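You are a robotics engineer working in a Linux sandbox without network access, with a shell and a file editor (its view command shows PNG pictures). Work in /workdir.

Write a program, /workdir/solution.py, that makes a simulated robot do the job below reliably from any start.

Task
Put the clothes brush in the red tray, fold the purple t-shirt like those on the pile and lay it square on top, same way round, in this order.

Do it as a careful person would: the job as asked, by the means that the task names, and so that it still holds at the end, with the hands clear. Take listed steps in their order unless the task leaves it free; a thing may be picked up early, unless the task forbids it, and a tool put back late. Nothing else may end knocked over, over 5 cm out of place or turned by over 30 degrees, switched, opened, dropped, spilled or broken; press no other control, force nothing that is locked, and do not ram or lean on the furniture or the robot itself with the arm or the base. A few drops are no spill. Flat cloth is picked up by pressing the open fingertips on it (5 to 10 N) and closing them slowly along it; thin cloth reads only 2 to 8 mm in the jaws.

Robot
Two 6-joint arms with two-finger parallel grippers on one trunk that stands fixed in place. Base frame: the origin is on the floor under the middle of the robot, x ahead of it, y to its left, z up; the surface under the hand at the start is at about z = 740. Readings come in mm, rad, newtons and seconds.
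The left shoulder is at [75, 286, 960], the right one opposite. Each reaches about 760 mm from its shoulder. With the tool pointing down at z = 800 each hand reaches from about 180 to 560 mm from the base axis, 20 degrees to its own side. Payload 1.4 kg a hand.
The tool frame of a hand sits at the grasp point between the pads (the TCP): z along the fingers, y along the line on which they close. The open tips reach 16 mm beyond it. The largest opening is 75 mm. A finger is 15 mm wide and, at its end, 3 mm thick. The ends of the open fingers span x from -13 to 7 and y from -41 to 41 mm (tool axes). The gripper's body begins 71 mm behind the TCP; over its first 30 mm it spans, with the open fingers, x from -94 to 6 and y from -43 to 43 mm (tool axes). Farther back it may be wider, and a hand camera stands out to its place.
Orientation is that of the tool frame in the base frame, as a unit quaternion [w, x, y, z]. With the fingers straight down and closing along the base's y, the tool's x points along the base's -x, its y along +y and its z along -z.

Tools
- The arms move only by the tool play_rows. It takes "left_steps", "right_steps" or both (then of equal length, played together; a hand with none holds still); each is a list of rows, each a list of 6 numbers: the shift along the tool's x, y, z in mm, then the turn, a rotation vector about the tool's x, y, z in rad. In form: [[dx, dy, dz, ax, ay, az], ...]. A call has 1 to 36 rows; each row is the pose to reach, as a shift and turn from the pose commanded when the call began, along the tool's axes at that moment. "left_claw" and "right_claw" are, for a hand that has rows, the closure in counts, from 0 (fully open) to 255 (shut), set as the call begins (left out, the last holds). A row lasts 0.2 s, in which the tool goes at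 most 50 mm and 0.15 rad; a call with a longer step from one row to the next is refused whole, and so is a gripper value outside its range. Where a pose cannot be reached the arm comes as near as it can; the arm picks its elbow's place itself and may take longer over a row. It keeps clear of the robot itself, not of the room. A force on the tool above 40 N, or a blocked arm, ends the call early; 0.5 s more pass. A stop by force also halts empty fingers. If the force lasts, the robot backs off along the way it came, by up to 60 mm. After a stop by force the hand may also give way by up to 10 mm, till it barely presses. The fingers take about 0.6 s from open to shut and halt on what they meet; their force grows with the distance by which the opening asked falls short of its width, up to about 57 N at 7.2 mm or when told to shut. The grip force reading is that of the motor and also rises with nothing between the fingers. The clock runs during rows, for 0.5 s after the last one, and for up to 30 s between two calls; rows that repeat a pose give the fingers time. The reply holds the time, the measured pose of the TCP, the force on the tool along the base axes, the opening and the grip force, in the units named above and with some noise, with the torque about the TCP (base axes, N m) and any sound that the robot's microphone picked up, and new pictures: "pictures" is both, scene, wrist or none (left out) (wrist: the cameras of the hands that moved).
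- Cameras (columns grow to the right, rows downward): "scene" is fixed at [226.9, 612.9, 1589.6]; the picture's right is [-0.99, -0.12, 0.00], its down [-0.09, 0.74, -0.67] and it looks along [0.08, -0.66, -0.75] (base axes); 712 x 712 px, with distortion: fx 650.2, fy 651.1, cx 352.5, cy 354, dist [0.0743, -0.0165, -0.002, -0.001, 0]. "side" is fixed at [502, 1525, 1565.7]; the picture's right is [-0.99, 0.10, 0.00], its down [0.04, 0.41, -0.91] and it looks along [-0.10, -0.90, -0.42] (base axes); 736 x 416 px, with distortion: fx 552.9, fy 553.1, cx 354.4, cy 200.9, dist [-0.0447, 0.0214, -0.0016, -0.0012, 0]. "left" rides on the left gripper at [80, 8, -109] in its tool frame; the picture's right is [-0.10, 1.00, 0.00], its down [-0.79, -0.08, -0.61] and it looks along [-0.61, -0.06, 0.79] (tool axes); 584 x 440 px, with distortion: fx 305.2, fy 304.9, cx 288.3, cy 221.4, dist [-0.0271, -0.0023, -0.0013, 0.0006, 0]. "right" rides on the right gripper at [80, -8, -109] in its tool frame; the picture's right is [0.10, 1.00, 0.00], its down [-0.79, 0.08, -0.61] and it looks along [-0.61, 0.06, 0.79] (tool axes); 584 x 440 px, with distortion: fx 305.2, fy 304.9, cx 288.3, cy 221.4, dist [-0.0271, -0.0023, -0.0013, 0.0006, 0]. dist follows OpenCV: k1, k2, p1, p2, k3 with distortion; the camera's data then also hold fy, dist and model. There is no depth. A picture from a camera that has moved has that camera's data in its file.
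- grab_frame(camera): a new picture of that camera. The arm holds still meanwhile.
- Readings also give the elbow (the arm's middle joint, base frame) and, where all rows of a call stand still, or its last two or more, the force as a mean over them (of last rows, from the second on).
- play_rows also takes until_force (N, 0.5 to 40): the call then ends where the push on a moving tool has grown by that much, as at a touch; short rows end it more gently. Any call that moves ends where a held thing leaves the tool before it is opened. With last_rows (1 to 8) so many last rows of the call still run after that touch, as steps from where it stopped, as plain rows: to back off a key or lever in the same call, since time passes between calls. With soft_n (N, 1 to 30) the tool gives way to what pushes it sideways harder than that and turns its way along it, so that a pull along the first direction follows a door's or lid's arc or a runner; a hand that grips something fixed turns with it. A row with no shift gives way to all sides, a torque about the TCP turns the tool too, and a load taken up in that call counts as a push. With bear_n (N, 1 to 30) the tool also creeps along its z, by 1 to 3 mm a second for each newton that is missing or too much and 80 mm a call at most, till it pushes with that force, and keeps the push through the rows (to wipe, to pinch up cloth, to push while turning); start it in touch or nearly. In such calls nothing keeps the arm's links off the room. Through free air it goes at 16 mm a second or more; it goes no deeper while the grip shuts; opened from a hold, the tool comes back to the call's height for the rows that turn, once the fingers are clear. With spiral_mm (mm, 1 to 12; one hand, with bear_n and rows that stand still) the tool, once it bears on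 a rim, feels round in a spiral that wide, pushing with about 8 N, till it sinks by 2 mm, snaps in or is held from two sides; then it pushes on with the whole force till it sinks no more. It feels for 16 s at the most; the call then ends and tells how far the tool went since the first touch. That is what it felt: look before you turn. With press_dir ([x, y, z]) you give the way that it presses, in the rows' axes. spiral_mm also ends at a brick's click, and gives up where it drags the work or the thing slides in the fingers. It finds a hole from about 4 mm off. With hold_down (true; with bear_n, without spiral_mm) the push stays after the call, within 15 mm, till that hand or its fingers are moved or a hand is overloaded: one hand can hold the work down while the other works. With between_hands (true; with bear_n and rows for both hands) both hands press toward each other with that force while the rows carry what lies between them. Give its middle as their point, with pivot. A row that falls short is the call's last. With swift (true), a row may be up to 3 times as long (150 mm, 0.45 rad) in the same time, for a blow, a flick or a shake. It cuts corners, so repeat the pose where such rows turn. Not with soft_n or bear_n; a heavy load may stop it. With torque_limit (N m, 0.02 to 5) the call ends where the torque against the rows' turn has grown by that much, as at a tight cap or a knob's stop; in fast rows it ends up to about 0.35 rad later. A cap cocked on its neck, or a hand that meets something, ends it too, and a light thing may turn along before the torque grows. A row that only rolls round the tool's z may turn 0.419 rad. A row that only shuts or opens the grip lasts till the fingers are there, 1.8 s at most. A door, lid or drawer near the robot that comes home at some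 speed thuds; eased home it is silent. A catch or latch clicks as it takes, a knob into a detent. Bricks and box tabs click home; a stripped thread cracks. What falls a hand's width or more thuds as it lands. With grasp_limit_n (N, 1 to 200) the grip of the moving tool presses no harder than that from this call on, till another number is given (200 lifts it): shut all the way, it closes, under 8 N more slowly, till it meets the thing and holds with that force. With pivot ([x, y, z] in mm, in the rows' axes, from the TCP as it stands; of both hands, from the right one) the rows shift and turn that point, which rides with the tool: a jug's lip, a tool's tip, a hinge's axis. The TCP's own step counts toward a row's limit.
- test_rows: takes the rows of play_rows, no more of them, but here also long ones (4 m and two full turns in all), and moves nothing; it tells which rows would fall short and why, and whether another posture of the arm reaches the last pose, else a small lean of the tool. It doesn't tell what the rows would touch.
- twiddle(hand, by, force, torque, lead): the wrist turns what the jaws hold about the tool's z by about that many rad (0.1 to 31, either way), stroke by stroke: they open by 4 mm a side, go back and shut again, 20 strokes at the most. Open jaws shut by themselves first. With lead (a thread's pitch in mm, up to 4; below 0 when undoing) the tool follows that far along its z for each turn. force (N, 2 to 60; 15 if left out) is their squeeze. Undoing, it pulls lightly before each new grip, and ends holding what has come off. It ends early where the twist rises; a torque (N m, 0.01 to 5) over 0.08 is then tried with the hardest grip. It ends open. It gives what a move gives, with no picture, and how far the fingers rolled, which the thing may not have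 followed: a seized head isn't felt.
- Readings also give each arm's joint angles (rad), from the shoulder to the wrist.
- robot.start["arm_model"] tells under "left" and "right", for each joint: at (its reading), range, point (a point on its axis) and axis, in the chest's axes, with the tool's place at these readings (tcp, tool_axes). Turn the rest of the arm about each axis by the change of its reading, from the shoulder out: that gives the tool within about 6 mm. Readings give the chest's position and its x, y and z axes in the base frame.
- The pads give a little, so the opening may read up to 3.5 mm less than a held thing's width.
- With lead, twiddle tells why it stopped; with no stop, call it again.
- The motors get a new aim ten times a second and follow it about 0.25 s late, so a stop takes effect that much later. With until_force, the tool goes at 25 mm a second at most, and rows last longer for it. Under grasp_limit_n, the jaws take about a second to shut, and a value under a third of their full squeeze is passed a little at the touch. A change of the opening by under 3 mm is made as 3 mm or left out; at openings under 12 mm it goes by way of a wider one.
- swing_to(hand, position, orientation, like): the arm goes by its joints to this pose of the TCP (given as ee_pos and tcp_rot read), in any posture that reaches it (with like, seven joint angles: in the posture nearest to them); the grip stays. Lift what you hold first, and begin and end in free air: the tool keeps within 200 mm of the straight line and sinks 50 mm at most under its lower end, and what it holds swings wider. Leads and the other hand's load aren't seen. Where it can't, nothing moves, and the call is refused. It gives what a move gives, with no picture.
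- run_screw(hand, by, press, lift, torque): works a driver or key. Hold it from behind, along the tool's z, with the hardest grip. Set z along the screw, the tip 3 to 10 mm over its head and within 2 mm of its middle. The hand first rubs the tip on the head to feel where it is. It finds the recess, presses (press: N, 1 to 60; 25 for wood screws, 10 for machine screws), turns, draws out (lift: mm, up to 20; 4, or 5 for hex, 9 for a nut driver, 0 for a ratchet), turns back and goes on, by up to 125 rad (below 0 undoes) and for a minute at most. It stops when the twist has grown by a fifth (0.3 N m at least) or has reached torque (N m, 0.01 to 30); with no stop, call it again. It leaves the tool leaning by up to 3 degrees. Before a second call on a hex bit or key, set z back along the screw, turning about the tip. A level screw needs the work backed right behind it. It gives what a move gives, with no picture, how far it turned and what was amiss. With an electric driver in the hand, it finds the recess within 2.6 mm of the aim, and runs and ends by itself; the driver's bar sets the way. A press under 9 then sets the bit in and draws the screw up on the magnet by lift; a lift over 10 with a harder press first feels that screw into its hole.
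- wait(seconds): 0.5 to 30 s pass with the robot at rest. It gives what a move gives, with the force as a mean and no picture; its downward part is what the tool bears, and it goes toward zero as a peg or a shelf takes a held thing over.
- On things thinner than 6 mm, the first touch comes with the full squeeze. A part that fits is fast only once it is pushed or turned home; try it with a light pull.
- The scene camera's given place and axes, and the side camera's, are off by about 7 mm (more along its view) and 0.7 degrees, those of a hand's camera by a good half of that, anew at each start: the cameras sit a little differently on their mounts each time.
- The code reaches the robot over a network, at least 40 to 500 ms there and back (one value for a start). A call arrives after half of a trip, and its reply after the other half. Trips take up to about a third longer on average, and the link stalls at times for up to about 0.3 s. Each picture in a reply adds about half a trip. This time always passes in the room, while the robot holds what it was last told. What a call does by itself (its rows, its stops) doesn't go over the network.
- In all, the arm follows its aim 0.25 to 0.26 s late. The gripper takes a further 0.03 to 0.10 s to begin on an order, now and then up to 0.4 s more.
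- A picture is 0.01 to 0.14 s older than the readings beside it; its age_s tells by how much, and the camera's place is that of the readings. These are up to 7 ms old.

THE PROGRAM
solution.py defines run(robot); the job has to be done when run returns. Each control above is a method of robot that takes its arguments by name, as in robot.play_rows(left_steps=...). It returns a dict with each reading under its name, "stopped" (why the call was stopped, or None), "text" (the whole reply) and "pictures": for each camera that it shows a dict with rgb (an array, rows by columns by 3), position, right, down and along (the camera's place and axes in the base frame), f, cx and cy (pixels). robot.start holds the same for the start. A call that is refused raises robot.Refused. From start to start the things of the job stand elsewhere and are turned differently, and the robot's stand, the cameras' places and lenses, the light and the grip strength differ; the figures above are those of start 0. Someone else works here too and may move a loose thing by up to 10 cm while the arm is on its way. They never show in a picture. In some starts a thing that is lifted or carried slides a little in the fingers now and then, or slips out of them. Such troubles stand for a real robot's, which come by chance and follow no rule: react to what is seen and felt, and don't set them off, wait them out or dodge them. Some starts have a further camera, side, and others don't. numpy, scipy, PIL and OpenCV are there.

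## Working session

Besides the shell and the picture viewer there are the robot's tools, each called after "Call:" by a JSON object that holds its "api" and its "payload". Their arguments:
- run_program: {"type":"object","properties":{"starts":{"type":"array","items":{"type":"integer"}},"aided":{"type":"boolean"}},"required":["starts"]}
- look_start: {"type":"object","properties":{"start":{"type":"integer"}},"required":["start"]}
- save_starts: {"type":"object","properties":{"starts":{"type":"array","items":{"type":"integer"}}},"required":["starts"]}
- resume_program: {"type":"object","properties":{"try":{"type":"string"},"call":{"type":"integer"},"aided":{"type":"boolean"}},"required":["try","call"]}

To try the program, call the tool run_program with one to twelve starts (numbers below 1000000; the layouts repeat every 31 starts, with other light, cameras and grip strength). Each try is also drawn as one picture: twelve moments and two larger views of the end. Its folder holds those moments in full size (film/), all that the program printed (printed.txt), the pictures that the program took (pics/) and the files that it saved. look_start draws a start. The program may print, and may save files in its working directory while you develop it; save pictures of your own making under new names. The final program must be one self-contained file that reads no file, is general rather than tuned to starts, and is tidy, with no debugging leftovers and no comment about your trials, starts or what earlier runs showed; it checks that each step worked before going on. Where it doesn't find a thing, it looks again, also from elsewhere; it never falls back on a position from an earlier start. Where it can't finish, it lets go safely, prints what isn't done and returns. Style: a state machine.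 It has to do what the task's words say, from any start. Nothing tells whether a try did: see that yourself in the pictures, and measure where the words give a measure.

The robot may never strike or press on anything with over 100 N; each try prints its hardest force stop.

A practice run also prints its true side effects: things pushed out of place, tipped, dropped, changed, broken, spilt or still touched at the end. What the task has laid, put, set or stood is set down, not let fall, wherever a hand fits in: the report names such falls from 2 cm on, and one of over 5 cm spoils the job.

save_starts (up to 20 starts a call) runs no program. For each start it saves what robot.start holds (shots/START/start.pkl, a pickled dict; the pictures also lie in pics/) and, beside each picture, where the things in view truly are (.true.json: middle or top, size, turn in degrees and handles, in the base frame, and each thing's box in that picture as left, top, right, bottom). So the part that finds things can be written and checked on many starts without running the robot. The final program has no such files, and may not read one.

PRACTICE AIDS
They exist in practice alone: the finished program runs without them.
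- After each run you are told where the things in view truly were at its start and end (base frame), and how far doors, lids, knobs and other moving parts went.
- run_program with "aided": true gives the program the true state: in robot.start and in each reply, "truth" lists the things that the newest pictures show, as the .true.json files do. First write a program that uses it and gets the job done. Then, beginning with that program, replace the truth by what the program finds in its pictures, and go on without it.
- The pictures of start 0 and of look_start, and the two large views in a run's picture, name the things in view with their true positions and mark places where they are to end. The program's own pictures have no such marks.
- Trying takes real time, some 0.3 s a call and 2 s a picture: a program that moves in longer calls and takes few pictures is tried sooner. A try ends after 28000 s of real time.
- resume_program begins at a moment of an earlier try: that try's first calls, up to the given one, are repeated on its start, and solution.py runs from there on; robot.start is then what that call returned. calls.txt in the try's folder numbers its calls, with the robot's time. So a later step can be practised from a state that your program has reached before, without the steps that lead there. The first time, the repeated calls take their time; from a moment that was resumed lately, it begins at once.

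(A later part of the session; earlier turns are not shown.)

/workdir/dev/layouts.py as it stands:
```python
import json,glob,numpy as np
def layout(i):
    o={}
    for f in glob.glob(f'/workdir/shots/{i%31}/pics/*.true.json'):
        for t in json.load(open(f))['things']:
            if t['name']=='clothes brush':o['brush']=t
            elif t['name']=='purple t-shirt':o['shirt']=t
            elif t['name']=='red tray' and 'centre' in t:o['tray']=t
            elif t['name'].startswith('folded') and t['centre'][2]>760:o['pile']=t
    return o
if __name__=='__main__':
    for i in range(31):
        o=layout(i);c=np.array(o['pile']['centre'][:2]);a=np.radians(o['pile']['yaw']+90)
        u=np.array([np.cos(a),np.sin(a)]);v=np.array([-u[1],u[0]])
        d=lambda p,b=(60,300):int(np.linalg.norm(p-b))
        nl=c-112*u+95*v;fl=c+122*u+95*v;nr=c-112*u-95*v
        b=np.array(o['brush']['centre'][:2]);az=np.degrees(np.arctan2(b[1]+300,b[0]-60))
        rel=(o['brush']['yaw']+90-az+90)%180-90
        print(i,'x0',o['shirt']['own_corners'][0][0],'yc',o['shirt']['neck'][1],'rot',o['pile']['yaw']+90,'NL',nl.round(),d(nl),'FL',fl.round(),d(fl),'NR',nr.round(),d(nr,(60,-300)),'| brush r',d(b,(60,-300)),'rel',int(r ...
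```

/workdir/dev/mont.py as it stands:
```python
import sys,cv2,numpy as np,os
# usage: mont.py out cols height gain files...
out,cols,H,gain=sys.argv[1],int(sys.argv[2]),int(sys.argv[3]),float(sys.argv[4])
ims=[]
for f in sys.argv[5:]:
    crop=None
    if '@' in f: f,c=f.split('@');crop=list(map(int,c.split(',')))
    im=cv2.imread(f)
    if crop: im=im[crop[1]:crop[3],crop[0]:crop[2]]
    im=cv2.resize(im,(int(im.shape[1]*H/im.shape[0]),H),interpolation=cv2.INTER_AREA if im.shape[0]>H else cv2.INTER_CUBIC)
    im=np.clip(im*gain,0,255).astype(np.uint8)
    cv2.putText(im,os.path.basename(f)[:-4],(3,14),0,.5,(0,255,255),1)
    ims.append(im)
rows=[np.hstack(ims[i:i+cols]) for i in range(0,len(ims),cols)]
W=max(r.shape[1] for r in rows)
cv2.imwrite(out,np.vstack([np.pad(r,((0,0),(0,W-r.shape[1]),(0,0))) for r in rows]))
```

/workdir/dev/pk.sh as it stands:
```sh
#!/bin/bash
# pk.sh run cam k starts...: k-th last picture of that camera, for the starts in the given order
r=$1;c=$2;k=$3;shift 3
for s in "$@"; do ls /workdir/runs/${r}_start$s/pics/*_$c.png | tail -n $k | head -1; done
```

```bash
cd /workdir; cat runs/020_start25/log.txt | cut -c1-260
```

```text
variant {'MIDDLE_INSET': 60} {'shirt': array([184., -40.,   0.]), 'pile': array([ 350., -478.,  -26.]), 'tray': array([315., 295.,   0.]), 'brush': array([ 741., -464.,  260.])}
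STATE calibrate 0.0 cpu 0.4
STATE calibrate 0.0 cpu 0.4
[1] move<travel<park<look rows=16 t=3.9 real=4 stop=None
    left tip [ 84.3 572.2 902.7] off [ 0.5  0.5 -1.5] lag [0. 0. 0.] rot [-0.2  0.2 -0.2] F [0.2, -0.4, 0.0] w 75.0 0.0
    right tip [  84.4 -572.1  904. ] off [ 0.6 -0.4 -0.2] lag [0. 0. 0.] rot [ 0.1 -0.1  0.8] F [1.1, -3.6, 0.9] w 75.0 0.1
find ['shirt'] [185.7 -17.2   0.2] 0.99
   truth clothes brush [741.0, -464.0, 757.0] 260.0 0
   truth shirt {'own_corners': [[184.0, 142.0, 742.0], [184.0, -222.0, 743.0], [571.0, -315.0, 743.0], [571.0, 234.0, 743.0]], 'corners': [[184.0, -222.0, 743.0], [571.0, -315.0, 743.0], [571.0, 234.0, 743.0], [184.0, 142.0, 742.0]], 'neck': [668.0, -40.0, 742
   truth folded purple t-shirt [350.0, -478.0, 771.0] -26.0 0
   truth folded purple t-shirt [349.0, -469.0, 750.0] -29.0 0
   truth red tray [315.0, 295.0, 754.0] 0.0 0
[2] move<travel<touch<g rows=18 t=8.4 real=4 stop=None
    left tip [326.6  73.3 764.2] off [ 1.3 -0.1  2.2] lag [0. 0. 0.] rot [-0.1 -0.4 -0.1] F [1.5, 0.8, 0.7] w 0.0 42.9
    right tip [  84.1 -571.7  903.7] off [ 0.3  0.1 -0.5] lag [0. 0. 0.] rot [ 0.  -0.1  0.2] F [-0.6, -0.4, 0.6] w 0.0 40.0
[3] move<touch<g<calibrate rows=3 t=9.7 real=7 stop=None
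    left tip [327.5  67.7 741.1] off [ 2.2 -5.6 15.1] lag [0. 0. 0.] rot [-1.8 -0.2  0.1] F [0.1, 2.2, 7.8] w 0.0 41.6
[4] move<shift<touch<g rows=3 t=11.1 real=12 stop=None
    left tip [323.3  73.5 814.6] off [-2.1  0.1 -1.4] lag [0. 0. 0.] rot [-0.5  0.6  0.1] F [-0.7, 1.4, -1.4] w 0.0 42.2
touch ('left', array([325.3,  73.4])) 1.1167273222815766 [270.9 324.5]
[5] move<travel<touch<g rows=7 t=13.2 real=3 stop=None
    left tip [526.3  93.1 768. ] off [ 1.1 -1.1  4.3] lag [0. 0. 0.] rot [ 0.1 -0.3  0.2] F [-4.8, 0.7, 1.0] w 0.0 42.3
    right tip [  84.2 -571.3  903.7] off [ 0.4  0.5 -0.5] lag [0. 0. 0.] rot [ 0.  -0.1  0.2] F [-0.1, -1.2, 0.1] w 0.0 40.2
[6] move<touch<g<calibrate rows=3 t=14.4 real=8 stop=None
    left tip [528.3  91.  742.7] off [ 3.1 -3.2 15. ] lag [0. 0. 0.] rot [-0.6 -0.7  0.1] F [-3.4, -0.2, 4.1] w 0.0 42.2
[7] move<shift<touch<g rows=3 t=15.9 real=11 stop=None
    left tip [523.2  92.2 813.4] off [-2.  -2.  -4.3] lag [0. 0. 0.] rot [-0.2  0.5 -0.2] F [-1.6, 0.3, -2.1] w 0.0 41.8
touch ('left', array([525.2,  94.2])) 1.0737751574504273 [359.7 297.9]
[8] move<travel<touch<g rows=22 t=21.0 real=6 stop=None
    left tip [ 85.8 573.5 903.2] off [ 2.1  1.7 -1. ] lag [0. 0. 0.] rot [-0.  -0.3 -0.3] F [0.4, 1.5, -0.4] w 0.0 42.4
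    right tip [ 326.2 -105.3  765.7] off [0.1 1.3 2. ] lag [0. 0. 0.] rot [ 0.4 -0.1 -0.2] F [-0.4, -0.2, 0.5] w 0.0 40.1
[9] move<touch<g<calibrate rows=3 t=22.2 real=9 stop=None
    right tip [ 327.1 -105.1  743.5] off [ 1.   1.5 15.7] lag [0. 0. 0.] rot [ 0.1 -0.4 -0. ] F [-2.9, -1.6, 8.6] w 0.0 39.9
[10] move<shift<touch<g rows=3 t=23.7 real=11 stop=None
    right tip [ 326.6 -107.5  815.2] off [ 0.5 -0.9 -2.6] lag [0. 0. 0.] rot [-0.4 -0.   0. ] F [-0.3, 0.5, -2.1] w 0.0 39.8
touch ('right', array([ 326. , -106.6])) 0.2892310674822056 [287.8 381.1]
[11] move<travel<touch<g rows=7 t=25.8 real=3 stop=None
    left tip [ 85.6 573.3 903.1] off [ 1.9  1.5 -1.1] lag [0. 0. 0.] rot [-0.  -0.3 -0.3] F [0.1, 0.6, 0.6] w 0.0 42.7
    right tip [ 526.5 -122.7  768.2] off [0.3 3.1 4.6] lag [0. 0. 0.] rot [ 0.6 -0.1  0.1] F [-4.1, -3.6, 1.3] w 0.0 40.0
[12] move<touch<g<calibrate rows=3 t=27.2 real=6 stop=None
    right tip [ 528.9 -125.   739.4] off [ 2.7  0.8 11.8] lag [0. 0. 0.] rot [ 0.2 -0.7 -0.2] F [-5.7, -3.1, 4.2] w 0.0 39.7
[13] move<shift<touch<g rows=3 t=28.6 real=8 stop=None
    right tip [ 526.7 -126.8  814.1] off [ 0.6 -1.  -3.5] lag [0. 0. 0.] rot [-0.4 -0.1  0. ] F [-1.3, -0.5, -0.5] w 0.0 39.5
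touch ('right', array([ 526.1, -125.8])) 4.273775157450473 [388.1 368.3]
calib [ 0.1 -3.5 -1.1] [-0.5  0.1 -0.1] {'left': array([ 0.5, -2.8,  1.1]), 'right': array([-0.6,  4. ,  2.3])}
STATE find_brush 28.6 cpu 1.1
[14] move<travel<park<look rows=20 t=33.3 real=5 stop=None
    right tip [  84.8 -575.   903.3] off [ 1.1 -3.3 -0.9] lag [0. 0. 0.] rot [-0.3  0.2  0.6] F [-0.8, -3.3, 0.6] w 0.0 40.3
find ['brush'] [ 741.8 -467.1   79.7] 1.0
find ['tray'] [315.6 289.6   0.1] 1.0
find ['pile'] [ 353.1 -481.4  -29.8] 0.99
find ['shirt'] [184.2 -47.5   0.4] 1.0
   truth clothes brush [741.0, -464.0, 757.0] 260.0 0
   truth shirt {'own_corners': [[186.0, 142.0, 742.0], [186.0, -223.0, 742.0], [571.0, -315.0, 742.0], [569.0, 232.0, 742.0]], 'corners': [[186.0, -223.0, 742.0], [571.0, -315.0, 742.0], [569.0, 232.0, 742.0], [186.0, 142.0, 742.0]], 'neck': [668.0, -41.0, 742
   truth folded purple t-shirt [350.0, -478.0, 771.0] -26.0 0
   truth folded purple t-shirt [349.0, -469.0, 750.0] -29.0 0
   truth red tray [315.0, 295.0, 754.0] 0.0 0
STATE turn_brush 33.3 cpu 1.5
[15] move<travel<turn_brush<g rows=21 t=38.8 real=5 stop=None
    right tip [ 770.7 -504.5  802.3] off [-0.8  0.5  2.2] lag [0. 0. 0.] rot [ 0.1  0.5 -0. ] F [-8.4, 1.4, 2.0] w 0.0 40.2
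has_moved ('brush',) False
[16] move<turn_brush<g<<module> rows=4 t=40.5 real=2 stop=None
    right tip [ 775.6 -505.5  766.1] off [ 4.1 -0.5 11.1] lag [ 0.8 -0.5 -1.1] rot [-0.3 -1.  -0. ] F [-9.8, 2.3, 4.2] w 0.0 39.5
[17] move<turn_brush<g<<module> rows=7 t=42.6 real=3 stop=None
    right tip [ 715.4 -492.3  766.8] off [ 8.4 -1.  11.7] lag [ 0.8 -0.5 -1.1] rot [-0.9 -2.3  0.1] F [5.7, -2.0, -2.0] w 0.0 39.8
[18] move<turn_brush<g<<module> rows=6 t=44.4 real=2 stop=None
    right tip [ 676.1 -481.   857.9] off [ 2.6  0.3 -2.2] lag [ 0.8 -0.5 -1.1] rot [-0.3 -0.3  0.1] F [5.0, -1.5, -1.2] w 0.0 40.0
STATE find_brush 44.4 cpu 1.6
[19] move<travel<park<look rows=19 t=48.9 real=5 stop=None
    right tip [  84.4 -573.7  903.3] off [ 0.6 -1.9 -0.9] lag [0. 0. 0.] rot [-0.1  0.1  0.4] F [1.0, -2.7, 1.3] w 0.0 40.1
find ['brush'] [ 685.7 -454.7   79.2] 1.0
find ['tray'] [315.5 289.6   0.1] 1.0
find ['pile'] [ 353.1 -481.4  -29.8] 0.98
find ['shirt'] [184.1 -47.7   0.4] 1.0
   truth clothes brush [684.0, -451.0, 757.0] 259.0 0
   truth shirt {'own_corners': [[186.0, 142.0, 742.0], [186.0, -223.0, 742.0], [571.0, -315.0, 742.0], [569.0, 232.0, 742.0]], 'corners': [[186.0, -223.0, 742.0], [571.0, -315.0, 742.0], [569.0, 232.0, 742.0], [186.0, 142.0, 742.0]], 'neck': [668.0, -41.0, 742
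   truth folded purple t-shirt [350.0, -478.0, 771.0] -26.0 0
   truth folded purple t-shirt [349.0, -469.0, 750.0] -29.0 0
   truth red tray [315.0, 295.0, 754.0] 0.0 0
STATE turn_brush 48.9 cpu 2.1
[20] move<travel<turn_brush<g rows=20 t=54.2 real=5 stop=None
    right tip [ 715.4 -492.4  802.6] off [0.3 0.4 2.8] lag [0. 0. 0.] rot [-0.1 -0.1  0.5] F [-7.5, 3.0, 1.1] w 0.0 39.9
has_moved ('brush',) False
[21] move<turn_brush<g<<module> rows=4 t=55.8 real=2 stop=None
    right tip [ 718.9 -494.3  764.7] off [ 3.8 -1.5  9.9] lag [-0.3 -0.4 -1.4] rot [-0.4 -1.1  0.2] F [-2.8, 0.0, 1.2] w 0.0 39.9
[22] move<turn_brush<g<<module> rows=7 t=57.9 real=3 stop=None
    right tip [ 660.  -480.9  764.6] off [ 9.4 -2.1  9.8] lag [-0.3 -0.4 -1.4] rot [-0.7 -2.4 -0.3] F [5.5, -1.7, 0.3] w 0.0 40.0
[23] move<turn_brush<g<<module> rows=6 t=59.7 real=2 stop=None
    right tip [ 619.3 -468.2  856.1] off [ 2.1  0.4 -3.7] lag [-0.3 -0.4 -1.4] rot [-0.3 -0.2 -0.1] F [3.3, -1.1, -1.2] w 0.0 39.8
STATE find_brush 59.7 cpu 2.2
[24] move<travel<park<look rows=15 t=63.3 real=4 stop=None
    right tip [  86.3 -574.6  903.9] off [ 2.5 -2.9 -0.3] lag [0. 0. 0.] rot [-0.3 -0.3  0.2] F [-0.1, -2.1, 0.0] w 0.0 40.2
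find ['brush'] [ 645.1 -437.5   58. ] 1.0
find ['tray'] [315.4 289.5   0. ] 1.0
find ['pile'] [ 353.2 -481.3  -29.8] 0.99
find ['shirt'] [184.1 -47.7   0.4] 1.0
   truth clothes brush [644.0, -434.0, 757.0] 238.0 0
   truth shirt {'own_corners': [[186.0, 142.0, 742.0], [186.0, -223.0, 742.0], [571.0, -315.0, 742.0], [569.0, 232.0, 742.0]], 'corners': [[186.0, -223.0, 742.0], [571.0, -315.0, 742.0], [569.0, 232.0, 742.0], [186.0, 142.0, 742.0]], 'neck': [668.0, -41.0, 742
   truth folded purple t-shirt [350.0, -478.0, 771.0] -26.0 0
   truth folded purple t-shirt [349.0, -469.0, 750.0] -29.0 0
   truth red tray [315.0, 295.0, 754.0] 0.0 0
STATE pass_brush 63.3 cpu 2.4
[25] move<travel<take_brush<pass_brush rows=18 t=68.0 real=5 stop=None
    right tip [ 652.7 -428.9  810.6] off [-1.2  0.6  4.3] lag [0. 0. 0.] rot [ 0.   0.2 -0.1] F [-8.8, 4.0, 0.1] w 75.0 0.0
has_moved ('brush',) False
[26] move<take_brush<pass_brush<g rows=3 t=69.5 real=1 stop=None
    right tip [ 656.6 -432.2  760.9] off [ 2.7 -2.6  4.6] lag [ 1.2 -0.6 -2.2] rot [-0.3 -0.4 -0.1] F [3.0, -1.2, 0.4] w 75.0 0.0
[27] move<shift<settle<take_brush rows=1 t=70.3 real=1 stop=None
    right tip [ 651.9 -429.   750.4] off [-2.   0.5 -5.9] lag [-1.5  2.  -6.8] rot [-0.1  0.1 -0.1] F [1.8, -1.2, -0.1] w 75.0 0.1
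[28] grip<take_brush<pass_brush<g rows=1 t=71.9 real=2 stop=None
    right tip [ 651.9 -428.7  750.4] off [-2.   0.9 -5.9] lag [-1.5  2.  -6.8] rot [ 0.1  0.  -0.1] F [0.8, -0.9, 0.5] w 42.8 56.0
[29] move<shift<pass_brush<g rows=3 t=73.1 real=2 stop=None
    right tip [ 647.7 -426.7  773.8] off [ -6.3   2.8 -17.5] lag [-1.5  2.  -6.8] rot [ 0.5  1.3 -0.1] F [-1.5, 0.6, -1.7] w 42.8 56.3
[30] move<pass_brush<g<<module> rows=22 t=78.2 real=10 stop=None
    right tip [396.9  54.7 797.6] off [-3.9 -0.4  4.3] lag [-1.5  2.  10.8] rot [-0.8  0.9  0.3] F [-0.4, -0.9, -1.0] w 42.8 55.5
[31] move<set_brush_down<pass_brush<g rows=5 t=79.8 real=6 stop=None
    right tip [399.7  57.2 748.1] off [-1.1  2.2 -0.2] lag [2.4 2.4 0. ] rot [-0.4  0.6  0.3] F [-2.1, 0.3, 0.3] w 42.8 55.7
[32] grip<set_brush_down<pass_brush<g rows=1 t=80.8 real=5 stop=None
    right tip [401.1  59.2 749.9] off [0.3 4.2 1.5] lag [2.4 2.4 0. ] rot [-0.   0.1  0.3] F [0.0, 0.6, 1.1] w 61.8 0.0
[33] move<shift<set_brush_down<pass_brush rows=5 t=82.5 real=3 stop=None
    right tip [400.2  58.  874.3] off [-0.6  3.  -4.1] lag [2.4 2.4 0. ] rot [-0.2  0.2  0.4] F [1.7, 1.6, -1.5] w 61.8 0.1
STATE find_brush 82.5 cpu 2.6
[34] move<travel<park<look rows=23 t=87.7 real=5 stop=None
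    right tip [  84.4 -573.6  903.8] off [ 0.6 -1.9 -0.4] lag [0. 0. 0.] rot [-0.3  0.  -0.1] F [0.5, 2.2, -1.5] w 61.8 0.1
find ['brush'] [393.1  53.8  29.3] 1.0
find ['tray'] [315.4 289.6   0. ] 1.0
find ['pile'] [ 353.1 -481.3  -29.7] 1.0
find ['shirt'] [184.2 -47.8   0.4] 0.98
   truth clothes brush [392.0, 56.0, 760.0] 207.0 0
   truth shirt {'own_corners': [[186.0, 142.0, 742.0], [186.0, -223.0, 742.0], [571.0, -315.0, 742.0], [569.0, 232.0, 742.0]], 'corners': [[186.0, -223.0, 742.0], [571.0, -315.0, 742.0], [569.0, 232.0, 742.0], [186.0, 142.0, 742.0]], 'neck': [668.0, -41.0, 742
   truth folded purple t-shirt [350.0, -478.0, 771.0] -26.0 0
   truth folded purple t-shirt [349.0, -469.0, 750.0] -29.0 0
   truth red tray [315.0, 295.0, 754.0] 0.0 0
STATE brush_to_tray 87.7 cpu 2.9
[35] move<travel<take_brush<brush_to_tray rows=19 t=92.6 real=4 stop=None
    left tip [393.4  56.3 804.2] off [0.3 2.6 1.2] lag [0. 0. 0.] rot [ 0.3  0.1 -0. ] F [-4.0, 2.8, 0.4] w 74.8 0.1
has_moved ('brush',) False
[36] move<take_brush<brush_to_tray<g rows=3 t=94.1 real=1 stop=None
    left tip [396.   51.4 755.7] off [ 2.9 -2.3  2.7] lag [-0.3 -2.6 -0.6] rot [-0.  -0.4 -0. ] F [0.6, 0.2, 0.6] w 74.8 0.0
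[37] move<shift<settle<take_brush rows=1 t=94.9 real=2 stop=None
    left tip [390.9  54.8 749.8] off [-2.2  1.1 -3.2] lag [-3.2 -0.2 -3.3] rot [ 0.3  0.2 -0. ] F [1.6, -0.1, 0.4] w 74.8 0.0
[38] grip<take_brush<brush_to_tray<g rows=1 t=96.5 real=7 stop=None
    left tip [390.9  54.2 749.4] off [-2.2  0.5 -3.6] lag [-3.2 -0.2 -3.3] rot [-0.   0.1  0.1] F [-0.2, -0.2, 0.7] w 42.8 55.7
[39] move<shift<brush_to_tray<g rows=3 t=97.7 real=4 stop=None
    left tip [387.4  56.6 785.7] off [-5.7  2.9 -9.3] lag [-3.2 -0.2 -3.3] rot [0.3 0.7 0.2] F [0.4, 0.8, -1.4] w 42.8 55.8
[40] move<brush_to_tray<g<<module> rows=10 t=100.4 real=4 stop=None
    left tip [312.  288.9 795.8] off [-3.4 -0.7  4.4] lag [-3.2 -0.2  6. ] rot [0.2 0.3 0.2] F [3.2, -0.6, -1.6] w 42.8 56.3
has_moved ('tray',) False
[41] move<set_brush_down<brush_to_tray<g rows=5 t=102.2 real=3 stop=None
    left tip [316.6 289.8 751. ] off [1.2 0.2 3.6] lag [0.2 0.4 0. ] rot [ 0.2 -0.3  0.2] F [0.3, -0.5, 3.7] w 42.8 56.1
[42] grip<set_brush_down<brush_to_tray<g rows=1 t=103.7 real=2 stop=None
    left tip [316.5 289.4 751.3] off [ 1.1 -0.2  3.9] lag [0.2 0.4 0. ] rot [ 0.2 -0.3  0.1] F [0.3, 0.4, 0.6] w 61.8 0.0
[43] move<shift<set_brush_down<brush_to_tray rows=5 t=105.3 real=2 stop=None
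    left tip [314.8 289.9 874.1] off [-0.6  0.3 -3.3] lag [0.2 0.4 0. ] rot [0.1 0.5 0.1] F [-1.1, 0.1, -1.4] w 61.8 0.1
STATE find_brush 105.3 cpu 3.0
[44] move<travel<park<look rows=11 t=108.2 real=3 stop=None
    left tip [ 83.5 570.8 902.1] off [-0.2 -1.  -2.1] lag [0. 0. 0.] rot [-0.4  0.2 -0.3] F [0.8, -1.4, -0.2] w 61.8 0.3
find ['brush'] [316.1 290.9 181. ] 1.0
find ['tray'] [315.5 289.4   0.1] 1.0
find ['pile'] [ 353.2 -481.2  -29.8] 0.97
find ['shirt'] [184.2 -47.5   0.4] 1.0
   truth clothes brush [316.0, 291.0, 761.0] 180.0 0
   truth shirt {'own_corners': [[186.0, 142.0, 742.0], [186.0, -223.0, 742.0], [571.0, -315.0, 742.0], [569.0, 232.0, 742.0]], 'corners': [[186.0, -223.0, 742.0], [571.0, -315.0, 742.0], [569.0, 232.0, 742.0], [186.0, 142.0, 742.0]], 'neck': [668.0, -41.0, 742
   truth folded purple t-shirt [350.0, -478.0, 771.0] -26.0 0
   truth folded purple t-shirt [349.0, -469.0, 750.0] -29.0 0
   truth red tray [315.0, 295.0, 754.0] 0.0 0
STATE find_flat_shirt 108.2 cpu 3.2
find ['shirt'] [184.2 -47.5   0.4] 1.0
   truth clothes brush [316.0, 291.0, 761.0] 180.0 0
   truth shirt {'own_corners': [[186.0, 142.0, 742.0], [186.0, -223.0, 742.0], [571.0, -315.0, 742.0], [569.0, 232.0, 742.0]], 'corners': [[186.0, -223.0, 742.0], [571.0, -315.0, 742.0], [569.0, 232.0, 742.0], [186.0, 142.0, 742.0]], 'neck': [668.0, -41.0, 742
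   truth folded purple t-shirt [350.0, -478.0, 771.0] -26.0 0
   truth folded purple t-shirt [349.0, -469.0, 750.0] -29.0 0
   truth red tray [315.0, 295.0, 754.0] 0.0 0
STATE fold_side 108.2 cpu 3.3
[45] move<travel<pinch<fold_side rows=22 t=113.9 real=5 stop=None
    left tip [643.   47.5 762.9] off [-0.6 -0.2  2.7] lag [0. 0. 0.] rot [-0.1 -0.  -0.1] F [4.9, -1.5, -0.4] w 45.8 0.0
    right tip [210.4  62.1 760. ] off [1.  1.4 2.3] lag [0. 0. 0.] rot [-0.  -0.3  0.1] F [0.3, -0.7, 1.9] w 45.8 0.1
has_moved ('shirt',) False
[46] move<pinch<fold_side<g rows=3 t=115.3 real=10 stop=None
    left tip [650.   44.  746.8] off [ 6.5 -3.7 18.7] lag [0. 0. 0.] rot [-1.  -1.7 -0.1] F [-0.6, 0.3, 3.3] w 45.8 0.1
    right tip [210.   62.7 749.6] off [ 0.6  2.  23.9] lag [0. 0. 0.] rot [ 0.4  0.4 -0.2] F [-0.4, -2.3, 9.4] w 46.0 0.4
[47] grip<pinch<fold_side<g rows=1 t=117.9 real=33 stop=None
    left tip [650.8  41.3 747.3] off [ 7.3 -6.4 19.2] lag [0. 0. 0.] rot [-1.3 -1.8 -0.2] F [-3.8, 1.4, 4.1] w 3.0 34.8
    right tip [209.7  65.2 748.8] off [ 0.3  4.5 23.1] lag [0. 0. 0.] rot [ 1.4  1.1 -0.3] F [0.8, -2.2, 9.9] w 3.2 35.3
[48] move<fold_side<g<<module> rows=10 t=120.6 real=41 stop=None
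    left tip [640.2 -65.2 921.9] off [ -3.3   2.8 -14. ] lag [0. 0. 0.] rot [0.9 1.9 0.2] F [-0.8, -0.6, -2.0] w 3.0 34.9
    right tip [210.1 -53.5 927.4] off [ 0.6 -1.5 -4.9] lag [0. 0. 0.] rot [-1.   0.  -0.1] F [0.2, 1.4, -1.3] w 3.2 35.1
[49] move<fold_side<g<<module> rows=13 t=123.9 real=46 stop=None
    left tip [643.  125.  749.3] off [-0.5 -7.   1.2] lag [0. 0. 0.] rot [-0.7 -0.1 -0.9] F [-7.4, 1.9, 1.3] w 3.0 34.4
    right tip [211.3 147.3 752.9] off [ 1.9 -0.7  7.2] lag [0. 0. 0.] rot [ 0.7 -0.  -0.1] F [-4.0, -6.9, 3.2] w 3.2 35.4
[50] grip<fold_side<g<<module> rows=1 t=125.2 real=17 stop=None
    left tip [643.6 129.2 749.4] off [ 0.  -2.8  1.3] lag [0. 0. 0.] rot [-0.2 -0.1 -0.3] F [-0.6, -0.2, 1.1] w 45.5 0.1
    right tip [211.8 153.  754.3] off [2.4 5.  8.6] lag [0. 0. 0.] rot [ 1.4 -0.2 -0.2] F [-0.2, -2.1, 1.5] w 46.2 0.0
[51] move<travel<fold_side<g rows=9 t=127.6 real=15 stop=None
    left tip [489.7 319.7 884.7] off [ 2.9 -0.3 -0.8] lag [0. 0. 0.] rot [-0.  -0.1  0.2] F [4.6, -0.4, 0.0] w 45.5 0.1
    right tip [ 289.1 -117.5  874. ] off [-0.9  2.5 -0. ] lag [0. 0. 0.] rot [-0. -0.  0.] F [3.0, 2.2, 0.2] w 46.2 0.1
STATE find_flat_shirt 127.6 cpu 3.5
[52] move<travel<park<look rows=13 t=130.9 real=5 stop=None
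    left tip [ 84.  574.1 904.2] off [ 0.2  2.3 -0.1] lag [0. 0. 0.] rot [ 0.3 -0.1 -0.3] F [1.0, 4.0, 0.5] w 45.5 0.0
    right tip [  85.4 -571.7  904.3] off [1.6 0.  0.1] lag [0. 0. 0.] rot [ 0.1 -0.   0.3] F [-0.7, -2.0, 0.0] w 46.2 0.0
find ['onceL'] [183.   49.1   0.3] 0.76
   truth clothes brush [316.0, 291.0, 761.0] 180.0 0
   truth shirt {'own_corners': [[184.0, 87.0, 742.0], [181.0, -115.0, 752.0], [565.0, -224.0, 742.0], [566.0, -9.0, 741.0]], 'corners': [[565.0, -224.0, 742.0], [681.0, 104.0, 744.0], [190.0, 150.0, 749.0], [181.0, -115.0, 752.0]], 'neck': [665.0, 46.0, 742.0]
   truth folded purple t-shirt [350.0, -478.0, 771.0] -26.0 0
   truth folded purple t-shirt [349.0, -469.0, 750.0] -29.0 0
   truth red tray [315.0, 295.0, 754.0] 0.0 0
STATE fold_side 130.9 cpu 3.6
[53] move<travel<pinch<fold_side rows=22 t=136.3 real=6 stop=None
    right tip [642.3 -40.4 762.3] off [-1.2 -0.3  2. ] lag [0. 0. 0.] rot [0.  0.3 0.2] F [2.6, 1.3, 0.8] w 46.2 0.1
    left tip [212.7 -60.7 760.1] off [ 3.1 -2.   2.5] lag [0. 0. 0.] rot [-0.2 -0.4 -0.2] F [0.4, 1.0, 0.8] w 45.5 0.1
has_moved ('shirt',) False
[54] move<pinch<fold_side<g rows=3 t=137.7 real=9 stop=None
    right tip [648.2 -36.9 743.3] off [ 4.7  3.3 15. ] lag [0. 0. 0.] rot [ 0.7 -1.2  0.2] F [-3.6, -1.1, 2.6] w 46.2 0.1
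    left tip [210.6 -60.8 746.7] off [ 1.  -2.1 21. ] lag [0. 0. 0.] rot [-0.6  0.4  0.2] F [0.2, 2.1, 8.4] w 45.8 0.0
[55] grip<pinch<fold_side<g rows=1 t=140.3 real=40 stop=None
    right tip [649.8 -35.  742.7] off [ 6.3  5.2 14.4] lag [0. 0. 0.] rot [ 1.2 -1.7  0.3] F [1.0, 0.8, 3.2] w 2.5 35.1
    left tip [209.2 -63.9 746.2] off [-0.4 -5.1 20.5] lag [0. 0. 0.] rot [-1.6  1.6  0.4] F [2.1, 0.7, 9.5] w 3.2 34.1
[56] move<fold_side<g<<module> rows=10 t=143.0 real=36 stop=None
    right tip [639.2 136.2 928.5] off [-4.3  0.2 -7.9] lag [0. 0. 0.] rot [-0.4  1.4  0.3] F [4.9, 4.3, -0.4] w 2.5 34.7
    left tip [209.  121.1 929. ] off [-0.6  1.1 -3.2] lag [0. 0. 0.] rot [ 0.6  0.2 -0.2] F [-0.5, -1.1, -1.5] w 3.0 33.6
[57] move<fold_side<g<<module> rows=13 t=146.3 real=43 stop=None
    right tip [643.3 -58.4 750.4] off [-0.2  5.6  2.3] lag [0. 0. 0.] rot [ 0.4 -0.2  0.4] F [-6.4, -2.1, 1.8] w 2.5 34.4
    left tip [211.3 -79.7 751. ] off [1.7 0.3 5.3] lag [0. 0. 0.] rot [-0.9  0.1  0.1] F [-3.5, 5.6, 2.4] w 3.0 33.7
[58] grip<fold_side<g<<module> rows=1 t=148.3 real=28 stop=None
    left tip [211.5 -79.8 751.7] off [1.9 0.2 6. ] lag [0. 0. 0.] rot [-0.9  0.2  0.2] F [0.2, -0.4, 0.0] w 46.0 0.0
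    right tip [642.2 -61.6 746.4] off [-1.3  2.4 -1.8] lag [0. 0. 0.] rot [ 0.1 -0.1  0.2] F [-0.4, -0.1, -0.2] w 45.5 0.4
[59] move<travel<fold_side<g rows=9 t=150.8 real=13 stop=None
    left tip [290.4 116.8 873.3] off [ 0.4 -3.2 -0.7] lag [0. 0. 0.] rot [-0.2  0.2 -0.2] F [3.7, -2.7, 0.8] w 46.0 0.1
    right tip [ 490.5 -320.7  885.5] off [ 3.7 -0.7  0. ] lag [0. 0. 0.] rot [-0.3 -0.4 -0.2] F [2.8, 0.6, 0.2] w 45.5 0.0
STATE find_strip 150.8 cpu 3.8
[60] move<travel<park<look rows=13 t=154.0 real=4 stop=None
    left tip [ 85.4 573.5 904.1] off [ 1.6  1.7 -0.1] lag [0. 0. 0.] rot [-0.2  0.  -0. ] F [0.8, 2.5, -0.3] w 46.0 0.1
    right tip [  85.6 -574.3  903.8] off [ 1.9 -2.6 -0.4] lag [0. 0. 0.] rot [-0.3 -0.1  0.3] F [0.5, -3.5, 0.2] w 45.5 0.0
find ['strip'] [192.3  29.5   0. ] 0.83
find ['pile'] [ 353.1 -481.3  -29.8] 0.97
   truth clothes brush [316.0, 291.0, 761.0] 180.0 0
   truth shirt {'own_corners': [[189.0, 84.0, 742.0], [183.0, -39.0, 742.0], [553.0, 84.0, 745.0], [564.0, -25.0, 741.0]], 'corners': [[189.0, -89.0, 751.0], [679.0, -47.0, 745.0], [648.0, 122.0, 749.0], [197.0, 138.0, 745.0]], 'neck': [664.0, 11.0, 742.0], 't
   truth folded purple t-shirt [350.0, -478.0, 771.0] -26.0 0
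   truth folded purple t-shirt [349.0, -469.0, 750.0] -29.0 0
   truth red tray [315.0, 295.0, 754.0] 0.0 0
STATE fetch_pile 154.0 cpu 4.1
[61] move<travel<push_pile<fetch_pile rows=7 t=156.5 real=3 stop=None
    right tip [ 294.5 -614.7  817. ] off [-2.6  1.1  2. ] lag [0. 0. 0.] rot [-0.1  0.4  0.1] F [-1.2, 1.9, 0.3] w 74.5 0.1
has_moved ('pile',) False
[62] move<push_pile<fetch_pile<g rows=4 t=158.2 real=2 stop=None
    right tip [ 298.9 -619.   753.4] off [ 1.7 -3.2  3.4] lag [ 2.6 -1.1  0. ] rot [-0.5  0.1  0.3] F [0.2, -0.4, 0.9] w 74.5 0.1
[63] move<push_pile<fetch_pile<g rows=18 t=162.4 real=8 stop=None
    right tip [ 400.6 -332.6  746.9] off [ 4.5 -6.6 -3.1] lag [ 2.6 -1.1 -1.7] rot [-1.  -0.2 -0.3] F [2.8, -1.1, -1.4] w 74.5 0.2
[64] move<shift<settle<push_pile rows=1 t=163.2 real=2 stop=None
    right tip [ 396.2 -325.9  749.7] off [ 0.1  0.1 -0.3] lag [-1.8  5.5  1.4] rot [-0.9 -0.2 -0.3] F [2.2, -1.1, -0.6] w 74.5 0.1
[65] move<push_pile<fetch_pile<g rows=6 t=165.1 real=2 stop=None
    right tip [ 359.  -343.   897.8] off [-2.8  4.5 -2.2] lag [-1.8  5.5  1.4] rot [-0.6  0.5 -0.2] F [-0.5, 0.8, -2.0] w 74.5 0.1
STATE find_strip 165.1 cpu 4.1
[66] move<travel<park<look rows=9 t=167.5 real=4 stop=None
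    right tip [  84.  -572.3  903.8] off [ 0.2 -0.5 -0.4] lag [0. 0. 0.] rot [ 0.3 -0.  -0.1] F [1.3, 0.3, -0.2] w 74.5 0.0
find ['strip'] [192.3  29.6   0. ] 0.83
find ['pile'] [ 376.9 -226.4    2.6] 1.0
   truth clothes brush [316.0, 291.0, 761.0] 180.0 0
   truth shirt {'own_corners': [[189.0, 84.0, 742.0], [183.0, -39.0, 742.0], [553.0, 84.0, 745.0], [564.0, -25.0, 741.0]], 'corners': [[189.0, -89.0, 751.0], [679.0, -47.0, 745.0], [648.0, 122.0, 749.0], [197.0, 138.0, 745.0]], 'neck': [664.0, 11.0, 742.0], 't
   truth red tray [315.0, 295.0, 754.0] 0.0 0
STATE fold_onto_pile 167.5 cpu 4.3
section (array([445.3,  24.3,   0. ]), np.float64(200.08370942628832))
[67] move<travel<pinch<fold_onto_pile rows=25 t=173.6 real=8 stop=None
    left tip [447.1  63.1 767.8] off [ 1.7 -1.2  3. ] lag [0. 0. 0.] rot [-0.3 -0.3 -0.2] F [1.2, -0.6, 1.3] w 75.0 0.0
    right tip [445.9 -15.6 766.5] off [0.6 0.2 4.1] lag [0. 0. 0.] rot [ 0.3 -0.1  0.3] F [-3.3, -1.8, 0.8] w 74.5 0.0
has_moved ('shirt',) False
[68] move<pinch<fold_onto_pile<g rows=4 t=175.2 real=13 stop=None
    left tip [453.   54.7 747.2] off [ 7.7 -9.6 24.3] lag [0. 0. 0.] rot [-3.  -1.3 -0.7] F [-3.6, 2.7, 9.3] w 75.0 0.1
    right tip [446.7 -13.1 746.9] off [ 1.4  2.6 26.5] lag [0. 0. 0.] rot [ 0.6 -0.2 -0.1] F [-2.7, -2.3, 11.5] w 74.5 1.1
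[69] grip<pinch<fold_onto_pile<g rows=1 t=178.8 real=69 stop=None
    left tip [457.3  51.6 746.5] off [ 12.  -12.7  23.7] lag [0. 0. 0.] rot [-4.2 -2.2 -0.6] F [-1.5, 0.4, 5.9] w 6.5 42.6
    right tip [451.   -8.7 745.1] off [ 5.7  7.1 24.7] lag [0. 0. 0.] rot [ 1.5 -0.9 -0.3] F [-2.4, -2.1, 7.8] w 5.5 32.2
[70] move<fold_onto_pile<g<<module> rows=10 t=181.6 real=65 stop=None
    left tip [ 469.2   58.  1019.9] off [-1.1  3.5 -5.7] lag [0. 0. 0.] rot [-0.4  1.5  0.5] F [-4.1, 5.2, -1.9] w 6.5 41.6
    right tip [ 468.9  -16.8 1009.9] off [ -1.4 -10.7 -13.9] lag [0. 0. 0.] rot [-1.   1.9 -1.6] F [-0.5, -4.2, -2.6] w 5.2 31.5
[71] move<fold_onto_pile<g<<module> rows=10 t=184.2 real=52 stop=None
    left tip [ 516.4 -190.1 1032.8] off [-2.6 -0.5 17.4] lag [0.  0.  5.7] rot [-1.3  0.1 -1.1] F [-5.8, 8.3, -2.7] w 6.5 41.7
    right tip [ 515.7 -258.7 1016.6] off [-6.  -8.5  2.9] lag [ 0.   0.  13.9] rot [-0.3  2.3 -2. ] F [2.5, -3.2, 0.1] w 5.2 31.7
[72] move<shift<fold_onto_pile<g rows=3 t=185.4 real=22 stop=None
    left tip [ 520.4 -190.7 1026.1] off [ 1.4 -1.  10.7] lag [ 1.8  0.3 -8.2] rot [-2.1 -0.4 -0.4] F [0.6, 0.7, 3.2] w 6.5 41.9
    right tip [ 517.9 -259.7 1009. ] off [-3.8 -9.4 -4.7] lag [ 4.2  5.9 11.6] rot [-0.9  3.2 -2.7] F [0.9, -4.1, -3.2] w 5.2 31.3
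[73] move<fold_onto_pile<g<<module> rows=13 t=188.7 real=65 stop=None
    left tip [ 338.7 -198.6  861.7] off [ 5.5 -0.7 11.3] lag [ 0.5  0.1 -2.5] rot [-1.5 -0.8 -0.1] F [-1.9, 7.2, 0.7] w 6.5 41.3
    right tip [ 336.5 -267.8  848.6] off [ 0.6 -9.3  0.5] lag [1.3 1.8 3.5] rot [-1.4  0.8 -2.7] F [4.8, -6.4, -0.9] w 5.2 31.4
[74] move<fold_onto_pile<g<<module> rows=4 t=190.1 real=35 stop=None
    left tip [ 287.2 -199.4  808.8] off [3.9 0.8 3.2] lag [ -5.    0.8 -13.8] rot [-1.7 -0.8  0.3] F [-1.6, 11.0, 5.5] w 6.5 41.7
    right tip [ 282.2 -272.8  800. ] off [ -3.8 -12.   -3.3] lag [ 0.7 11.1  3. ] rot [-4.2  1.3 -4. ] F [3.7, -12.8, -3.7] w 5.2 31.9
[75] grip<fold_onto_pile<g<<module> rows=1 t=191.2 real=24 stop=None
    left tip [ 276.2 -198.8  803.5] off [-7.   1.4 -2.1] lag [ -5.    0.8 -13.8] rot [-0.4 -0.  -1.1] F [-5.2, 10.4, 5.5] w 30.2 0.1
    right tip [ 288.4 -277.2  802.9] off [  2.4 -16.4  -0.3] lag [ 0.7 11.1  3. ] rot [-4.9  0.3 -5.7] F [4.5, -10.5, -4.1] w 31.0 0.0
[76] move<fold_onto_pile<g<<module> rows=5 t=192.8 real=21 stop=None
    left tip [ 288.6 -197.4  897.4] off [-9.2 -7.9 -3.2] lag [ -5.    0.8 -13.8] rot [-1.9 -0.5 -1.3] F [-2.5, 2.3, 0.5] w 30.5 0.0
    right tip [ 301.  -268.9  895.6] off [-0.4  1.2 -2.6] lag [ 0.7 11.1  3. ] rot [-2.2  0.5 -1.8] F [-2.1, -0.8, -4.0] w 31.2 0.0
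[77] move<travel<fold_onto_pile<g rows=10 t=195.4 real=4 stop=None
    left tip [303.7  94.3 914.4] off [ 1.1 -2.6 -0.1] lag [0. 0. 0.] rot [ 0.1 -0.3 -0.7] F [-1.4, 0.7, -1.4] w 30.5 0.0
    right tip [ 322.4 -377.5  913.3] off [-0.2  1.5 -0.9] lag [0. 0. 0.] rot [ 0.2 -0.2  0.5] F [-3.5, 1.0, -1.6] w 31.2 0.0
[78] move<travel<park<check_stack rows=17 t=199.5 real=7 stop=None
    left tip [ 85.6 574.  905.3] off [1.8 2.3 1. ] lag [0. 0. 0.] rot [ 0.4 -0.  -0.3] F [0.5, 0.7, 1.4] w 30.5 0.0
    right tip [  84.3 -570.4  905.6] off [0.5 1.3 1.4] lag [0. 0. 0.] rot [-0.1 -0.2  0.6] F [-0.2, 1.4, -1.1] w 31.2 0.1
[79] move<travel<closeups<check_stack rows=12 t=202.5 real=4 stop=None
    right tip [ 230.6 -233.1 1012.8] off [ 0.2 -0.2 -1.5] lag [0. 0. 0.] rot [0.4 0.2 0.5] F [1.0, 1.1, -1.9] w 31.2 0.1
[80] move<travel<park<closeups rows=11 t=205.8 real=4 stop=None
    right tip [  83.5 -569.8  903.3] off [-0.2  1.9 -0.9] lag [0. 0. 0.] rot [0.  0.2 0.2] F [-0.4, 3.2, -2.1] w 31.2 0.0
STATE check_stack 205.8 cpu 4.6
   truth clothes brush [316.0, 291.0, 761.0] 180.0 0
   truth shirt {'own_corners': [[501.0, -145.0, 793.0], [513.0, -287.0, 778.0], [385.0, -178.0, 797.0], [418.0, -250.0, 802.0]], 'corners': [[283.0, -339.0, 810.0], [505.0, -304.0, 811.0], [490.0, -125.0, 784.0], [268.0, -139.0, 808.0]], 'neck': [488.0, -247.0
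   truth red tray [315.0, 295.0, 754.0] 0.0 0
STATE return_pile 205.8 cpu 4.6
[81] move<travel<push_pile<return_pile rows=24 t=211.4 real=6 stop=None
    right tip [351.8 -83.7 818.2] off [-3.  -1.   1.4] lag [0. 0. 0.] rot [-0.1  0.2 -0.1] F [-2.6, -2.4, -0.2] w 75.0 0.1
has_moved ('pile',) False
[82] move<push_pile<return_pile<g rows=4 t=213.1 real=2 stop=None
    right tip [356.9 -79.  753.8] off [2.1 3.7 2. ] lag [3. 1. 0.] rot [ 0.4 -0.2 -0.1] F [0.4, 0.2, 0.4] w 75.0 0.1
[83] move<push_pile<return_pile<g rows=18 t=217.4 real=67 stop=None
    right tip [ 402.2 -363.8  748.1] off [ 5.4  7.  -3.8] lag [ 3.  1. -1.] rot [ 0.9 -0.7 -0. ] F [0.5, 1.8, 0.3] w 75.0 0.0
[84] move<shift<settle<push_pile rows=1 t=218.2 real=9 stop=None
    right tip [ 397.3 -371.5  751.3] off [ 0.5 -0.7 -0.5] lag [-2.4 -5.9  2.8] rot [ 1.  -0.6  0.1] F [2.3, 1.6, -0.9] w 75.0 0.1
[85] move<push_pile<return_pile<g rows=6 t=220.0 real=7 stop=None
    right tip [ 372.5 -349.5  900.7] off [-4.2 -5.8 -1.1] lag [-2.4 -5.9  2.8] rot [0.5 0.4 0. ] F [2.8, 0.1, 0.0] w 75.0 0.0
[86] move<travel<park<check_stack rows=18 t=224.2 real=5 stop=None
    right tip [  83.9 -572.1  903.7] off [ 0.1 -0.3 -0.5] lag [0. 0. 0.] rot [0.3 0.2 0.4] F [0.1, -0.4, -0.9] w 75.0 0.0
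[87] move<travel<closeups<check_stack rows=8 t=226.5 real=4 stop=None
    right tip [ 225.6 -409.6 1011.9] off [-0.3 -1.3 -2.4] lag [0. 0. 0.] rot [ 0.2  0.2 -0.3] F [-0.2, -0.3, -1.4] w 75.0 0.1
[88] move<travel<park<closeups rows=7 t=228.9 real=3 stop=None
    right tip [  86.3 -571.6  905.9] off [2.5 0.1 1.7] lag [0. 0. 0.] rot [-0.2 -0.   0.6] F [0.2, 0.9, 0.5] w 75.0 0.0
STATE check_stack 228.9 cpu 4.8
   truth clothes brush [316.0, 291.0, 761.0] 180.0 0
   truth shirt {'own_corners': [[474.0, -470.0, 793.0], [403.0, -594.0, 777.0], [360.0, -432.0, 797.0], [346.0, -511.0, 801.0]], 'corners': [[387.0, -604.0, 810.0], [476.0, -448.0, 784.0], [286.0, -333.0, 808.0], [185.0, -508.0, 808.0]], 'neck': [405.0, -547.0
   truth folded purple t-shirt [333.0, -458.0, 771.0] -30.0 0
   truth folded purple t-shirt [329.0, -455.0, 750.0] -32.0 0
   truth red tray [315.0, 295.0, 754.0] 0.0 0
```

```bash
cd /workdir; S="0 25 22 1 2 10 14 24 30 8 18 28"; python3 dev/mont.py view/a.png 4 380 1.3 $(dev/pk.sh 020 right 1 $S); ls view | head -50; cat runs/020_start25/printed.txt; cat dev/ortho.py; cat dev/fake.py
```

```text
a.png
b.png
c.png
scenes0.png
scenes1.png
scenes2.png
Not done: shirt folded, shirt on the pile
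t 228.9
import pickle,json,numpy as np,cv2,sys
def project(p,P):
    d=np.asarray(P,float)-np.asarray(p['position'])
    z=d@np.asarray(p['along']);x=d@np.asarray(p['right'])/z;y=d@np.asarray(p['down'])/z
    k1,k2,p1,p2,k3=p['dist'];r2=x*x+y*y;k=1+k1*r2+k2*r2*r2+k3*r2**3
    xd=x*k+2*p1*x*y+p2*(r2+2*x*x);yd=y*k+p1*(r2+2*y*y)+2*p2*x*y
    return np.stack([p['f']*xd+p['cx'],p['fy']*yd+p['cy']],-1)
def ortho(p,z,x0=100,x1=900,y0=-700,y1=600,s=1.0):
    xs=np.arange(x1,x0,-1/s);ys=np.arange(y1,y0,-1/s)
    X,Y=np.meshgrid(xs,ys,indexing='ij')
    uv=project(p,np.stack([X,Y,np.full_like(X,z)],-1)).astype(np.float32)
    return cv2.remap(p['rgb'],uv[...,0],uv[...,1],cv2.INTER_CUBIC)
def rays(p,uv):
    uv=np.asarray(uv,np.float64).reshape(-1,1,2)
    K=np.array([[p['f'],0,p['cx']],[0,p['fy'],p['cy']],[0,0,1]])
    n=cv2.undistortPoints(uv,K,np.asarray(p['dist'],float)).reshape(-1,2)
    d=n[:,:1]*p['right']+n[:,1:]*p['down']+np.asarray(p['along'])
    return d/np.linalg.norm(d,axis=1)[:,None]
def tri(obs):
    A=np.zeros((3,3));b=np.zeros(3)
    for p,uv in obs:
        d=rays(p,uv)[0];M=np.eye(3)-np.outer(d,d);A+=M;b+=M@p['position']
    return np.linalg.solve(A,b)
def loadpic(f):
    p=json.load(open(f[:-4]+'.json'));p={k:(np.array(v) if isinstance(v,list) else v) for k,v in p.items()}
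    p['rgb']=cv2.imread(f)[...,::-1].copy();return p
"""fake.py [layouts]: run solution.py against a kinematic stand-in; reports low leeway, guard hits and crashes"""
import sys,os,pickle,traceback,numpy as np
from scipy.spatial.transform import Rotation as Rot
sys.path.insert(0,'/workdir/dev')
from layouts import layout
class Refused(Exception):pass
class Fake:
    Refused=Refused
    def __init__(s,i,M):
        s.M=M;s.start=pickle.load(open(f'/workdir/shots/{i%31}/start.pkl','rb'));s.t=0;s.notes=[]
        s.p={h:(np.array(s.start[h+'_ee_pos']),Rot.from_quat(np.roll(s.start[h+'_tcp_rot'],-1)).as_matrix()) for h in('left','right')}
        s.w={h:75 for h in s.p};o=layout(i);n=o['shirt']['neck'];s.held=None;s.pin=0
        s.T=dict(shirt=np.array([n[0]-484,n[1],0.]),**{k:np.array([*o[k]['centre'][:2],o[k]['yaw']+90.]) for k in ('pile','tray','brush')})
    def reply(s):
        r=dict(s.start);r['t']=round(s.t,1);r['text']='';r['stopped']=None
        for h,(p,R) in s.p.items():
            q=p.copy();q[2]+=max(0,742-(p+16*R[:,2])[2])
            r[h+'_ee_pos']=q;r[h+'_tcp_rot']=np.roll(Rot.from_matrix(R).as_quat(),1);r[h+'_gripper_width']=s.w[h]
        return r
    def grab_frame(s,camera): s.t+=.5;return {**s.reply(),'pictures':{camera:s.start['pictures'].get(camera,s.start['pictures']['scene'])}}
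    def test_rows(s,**k): return {'text':'every row is in reach'}
    def wait(s,seconds): s.t+=seconds;return s.reply()
    def swing_to(s,hand,position,orientation,like=None):
        s.p[hand]=(np.array(position),Rot.from_quat(np.roll(orientation,-1)).as_matrix());s.t+=1;return s.reply()
    def play_rows(s,**k):
        import json;json.dumps(k)
        fr=sys._getframe(1);who=[]
        while fr:
            if fr.f_code.co_name not in('<genexpr>','g','_llook','run','_logged','play','move','travel','shift','<module>'):who.append(f'{fr.f_code.co_name}')
            fr=fr.f_back
        for h in s.p:
            if h+'_steps' not in k:continue
            rows=k[h+'_steps'];assert 1<=len(rows)<=36;p0,R0=s.p[h];prev=s.p[h];low=(99,);guard=(99,)
            for r in rows:
                q=(p0+R0@r[:3],R0@Rot.from_rotvec(r[3:]).as_matrix())
                assert np.linalg.norm(q[0]-prev[0])<=50 and Rot.from_matrix(prev[1].T@q[1]).magnitude()<=.15,'step'
                prev=q;low=min(low,(round(s.M['leeway'](h,q),1),*q[0].round()))
                c=q[0]+q[1]@[80,0,-109];guard=min(guard,(round(np.linalg.norm(np.maximum(0,[c[0]-160,c[2]-840,abs(c[1])-420]))),*c.round()))
            if low[0]<2.5:s.notes.append(f'{who[0]} {h} leeway {[float(v) for v in low]}')
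            if guard[0]<24:s.notes.append(f'{who[0]} {h} guard {[float(v) for v in guard]}')
            s.p[h]=prev;c=k.get(h+'_claw')
            if s.held and s.held[0]==h:
                d=prev[0]+prev[1]@s.held[1];y=prev[1][:,1];s.T['brush']=np.array([d[0],d[1],np.degrees(np.arctan2(y[1],y[0]))+90])
            if c is not None:
                assert 0<=c<=255;s.w[h]=75-c*75/255
                if s.held and s.held[0]==h and c<255:s.held=None
                if c==255 and len(rows)==1 and prev[0][2]<780:
                    s.w[h]=6
                    if np.hypot(*(prev[0][:2]-s.T['brush'][:2]))<50:s.w[h]=43;s.held=(h,prev[1].T@(np.r_[s.T['brush'][:2],prev[0][2]]-prev[0]))
            if 'turn_brush' in who and prev[0][2]<790 and abs(prev[0][2]-p0[2])<1:
                b=s.T['brush'];o=s.M['azimuth']('right',b);a=s.M['nearest_axis'](b[2],o+15);b[2]=a-38*np.sign(a-o);b[:2]+=(prev[0]-p0)[:2]*.4
            if 'draw_shirt' in who:s.T['shirt'][0]=188
            if 'push_pile' not in who and not all(s.M['hand_clear']((q[0]+[0,0,max(0,745-(q[0]+16*q[1][:,2])[2])],q[1]),s.T['pile']) for q in [(p0+R0@r[:3],R0@Rot.from_rotvec(r[3:]).as_matrix()) for r in rows]):s.notes.append(f'{who[0]} {h} not clear')
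            for r in rows:
                q=(p0+R0@r[:3],R0@Rot.from_rotvec(r[3:]).as_matrix());c=q[0]+q[1]@[80,0,-109]
                if c[2]<768+22 and np.all(abs(s.M['local'](s.T['tray'],c))<(95+20,55+20)):s.notes.append(f'{who[0]} {h} camera at tray')
        s.t+=.2*len(rows)+.8;return s.reply()
for i in map(int,sys.argv[1:] or range(31)):
    d=f'/tmp/fake/x_start{i}';os.makedirs(d,exist_ok=True);os.chdir(d)
    M={'__name__':'sol'};exec(compile(open('/workdir/solution.py').read(),'solution.py','exec'),M);r=Fake(i,M)
    init=M['Job'].__init__
    def init2(self,robot,init=init):init(self,robot);r.job=self
    M['Job'].__init__=init2
    def find(self,shape,hue,need,hint=None,M=M,r=r):
        self.share=1
        for k in ('brush','tray','shirt'):
            if shape is M[k.upper()]:return r.T[k].copy()
        if shape is M['PILE'] and hint is None:return r.T['pile'].copy()
        if shape is M['PILE']:r.T['pile']=hint.copy()
        return hint.copy()
    V=M['View'];V.find=find;M['truefit']=lambda*a:np.zeros(6)
    V.find_fingertips=lambda self,pose:self.pixels(M['tip_of'](pose));V.shows_shift=lambda*a:False
    V.section=lambda self,strip,u,M=M:(np.r_[M['at'](strip,u),0],200.)
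    if 'fake_setup' in M:M['fake_setup'](r)
    print(i,end=' ')
    try:M['run'](r)
    except Exception:traceback.print_exc()
    for n in dict.fromkeys(r.notes):print('     ',n)
```

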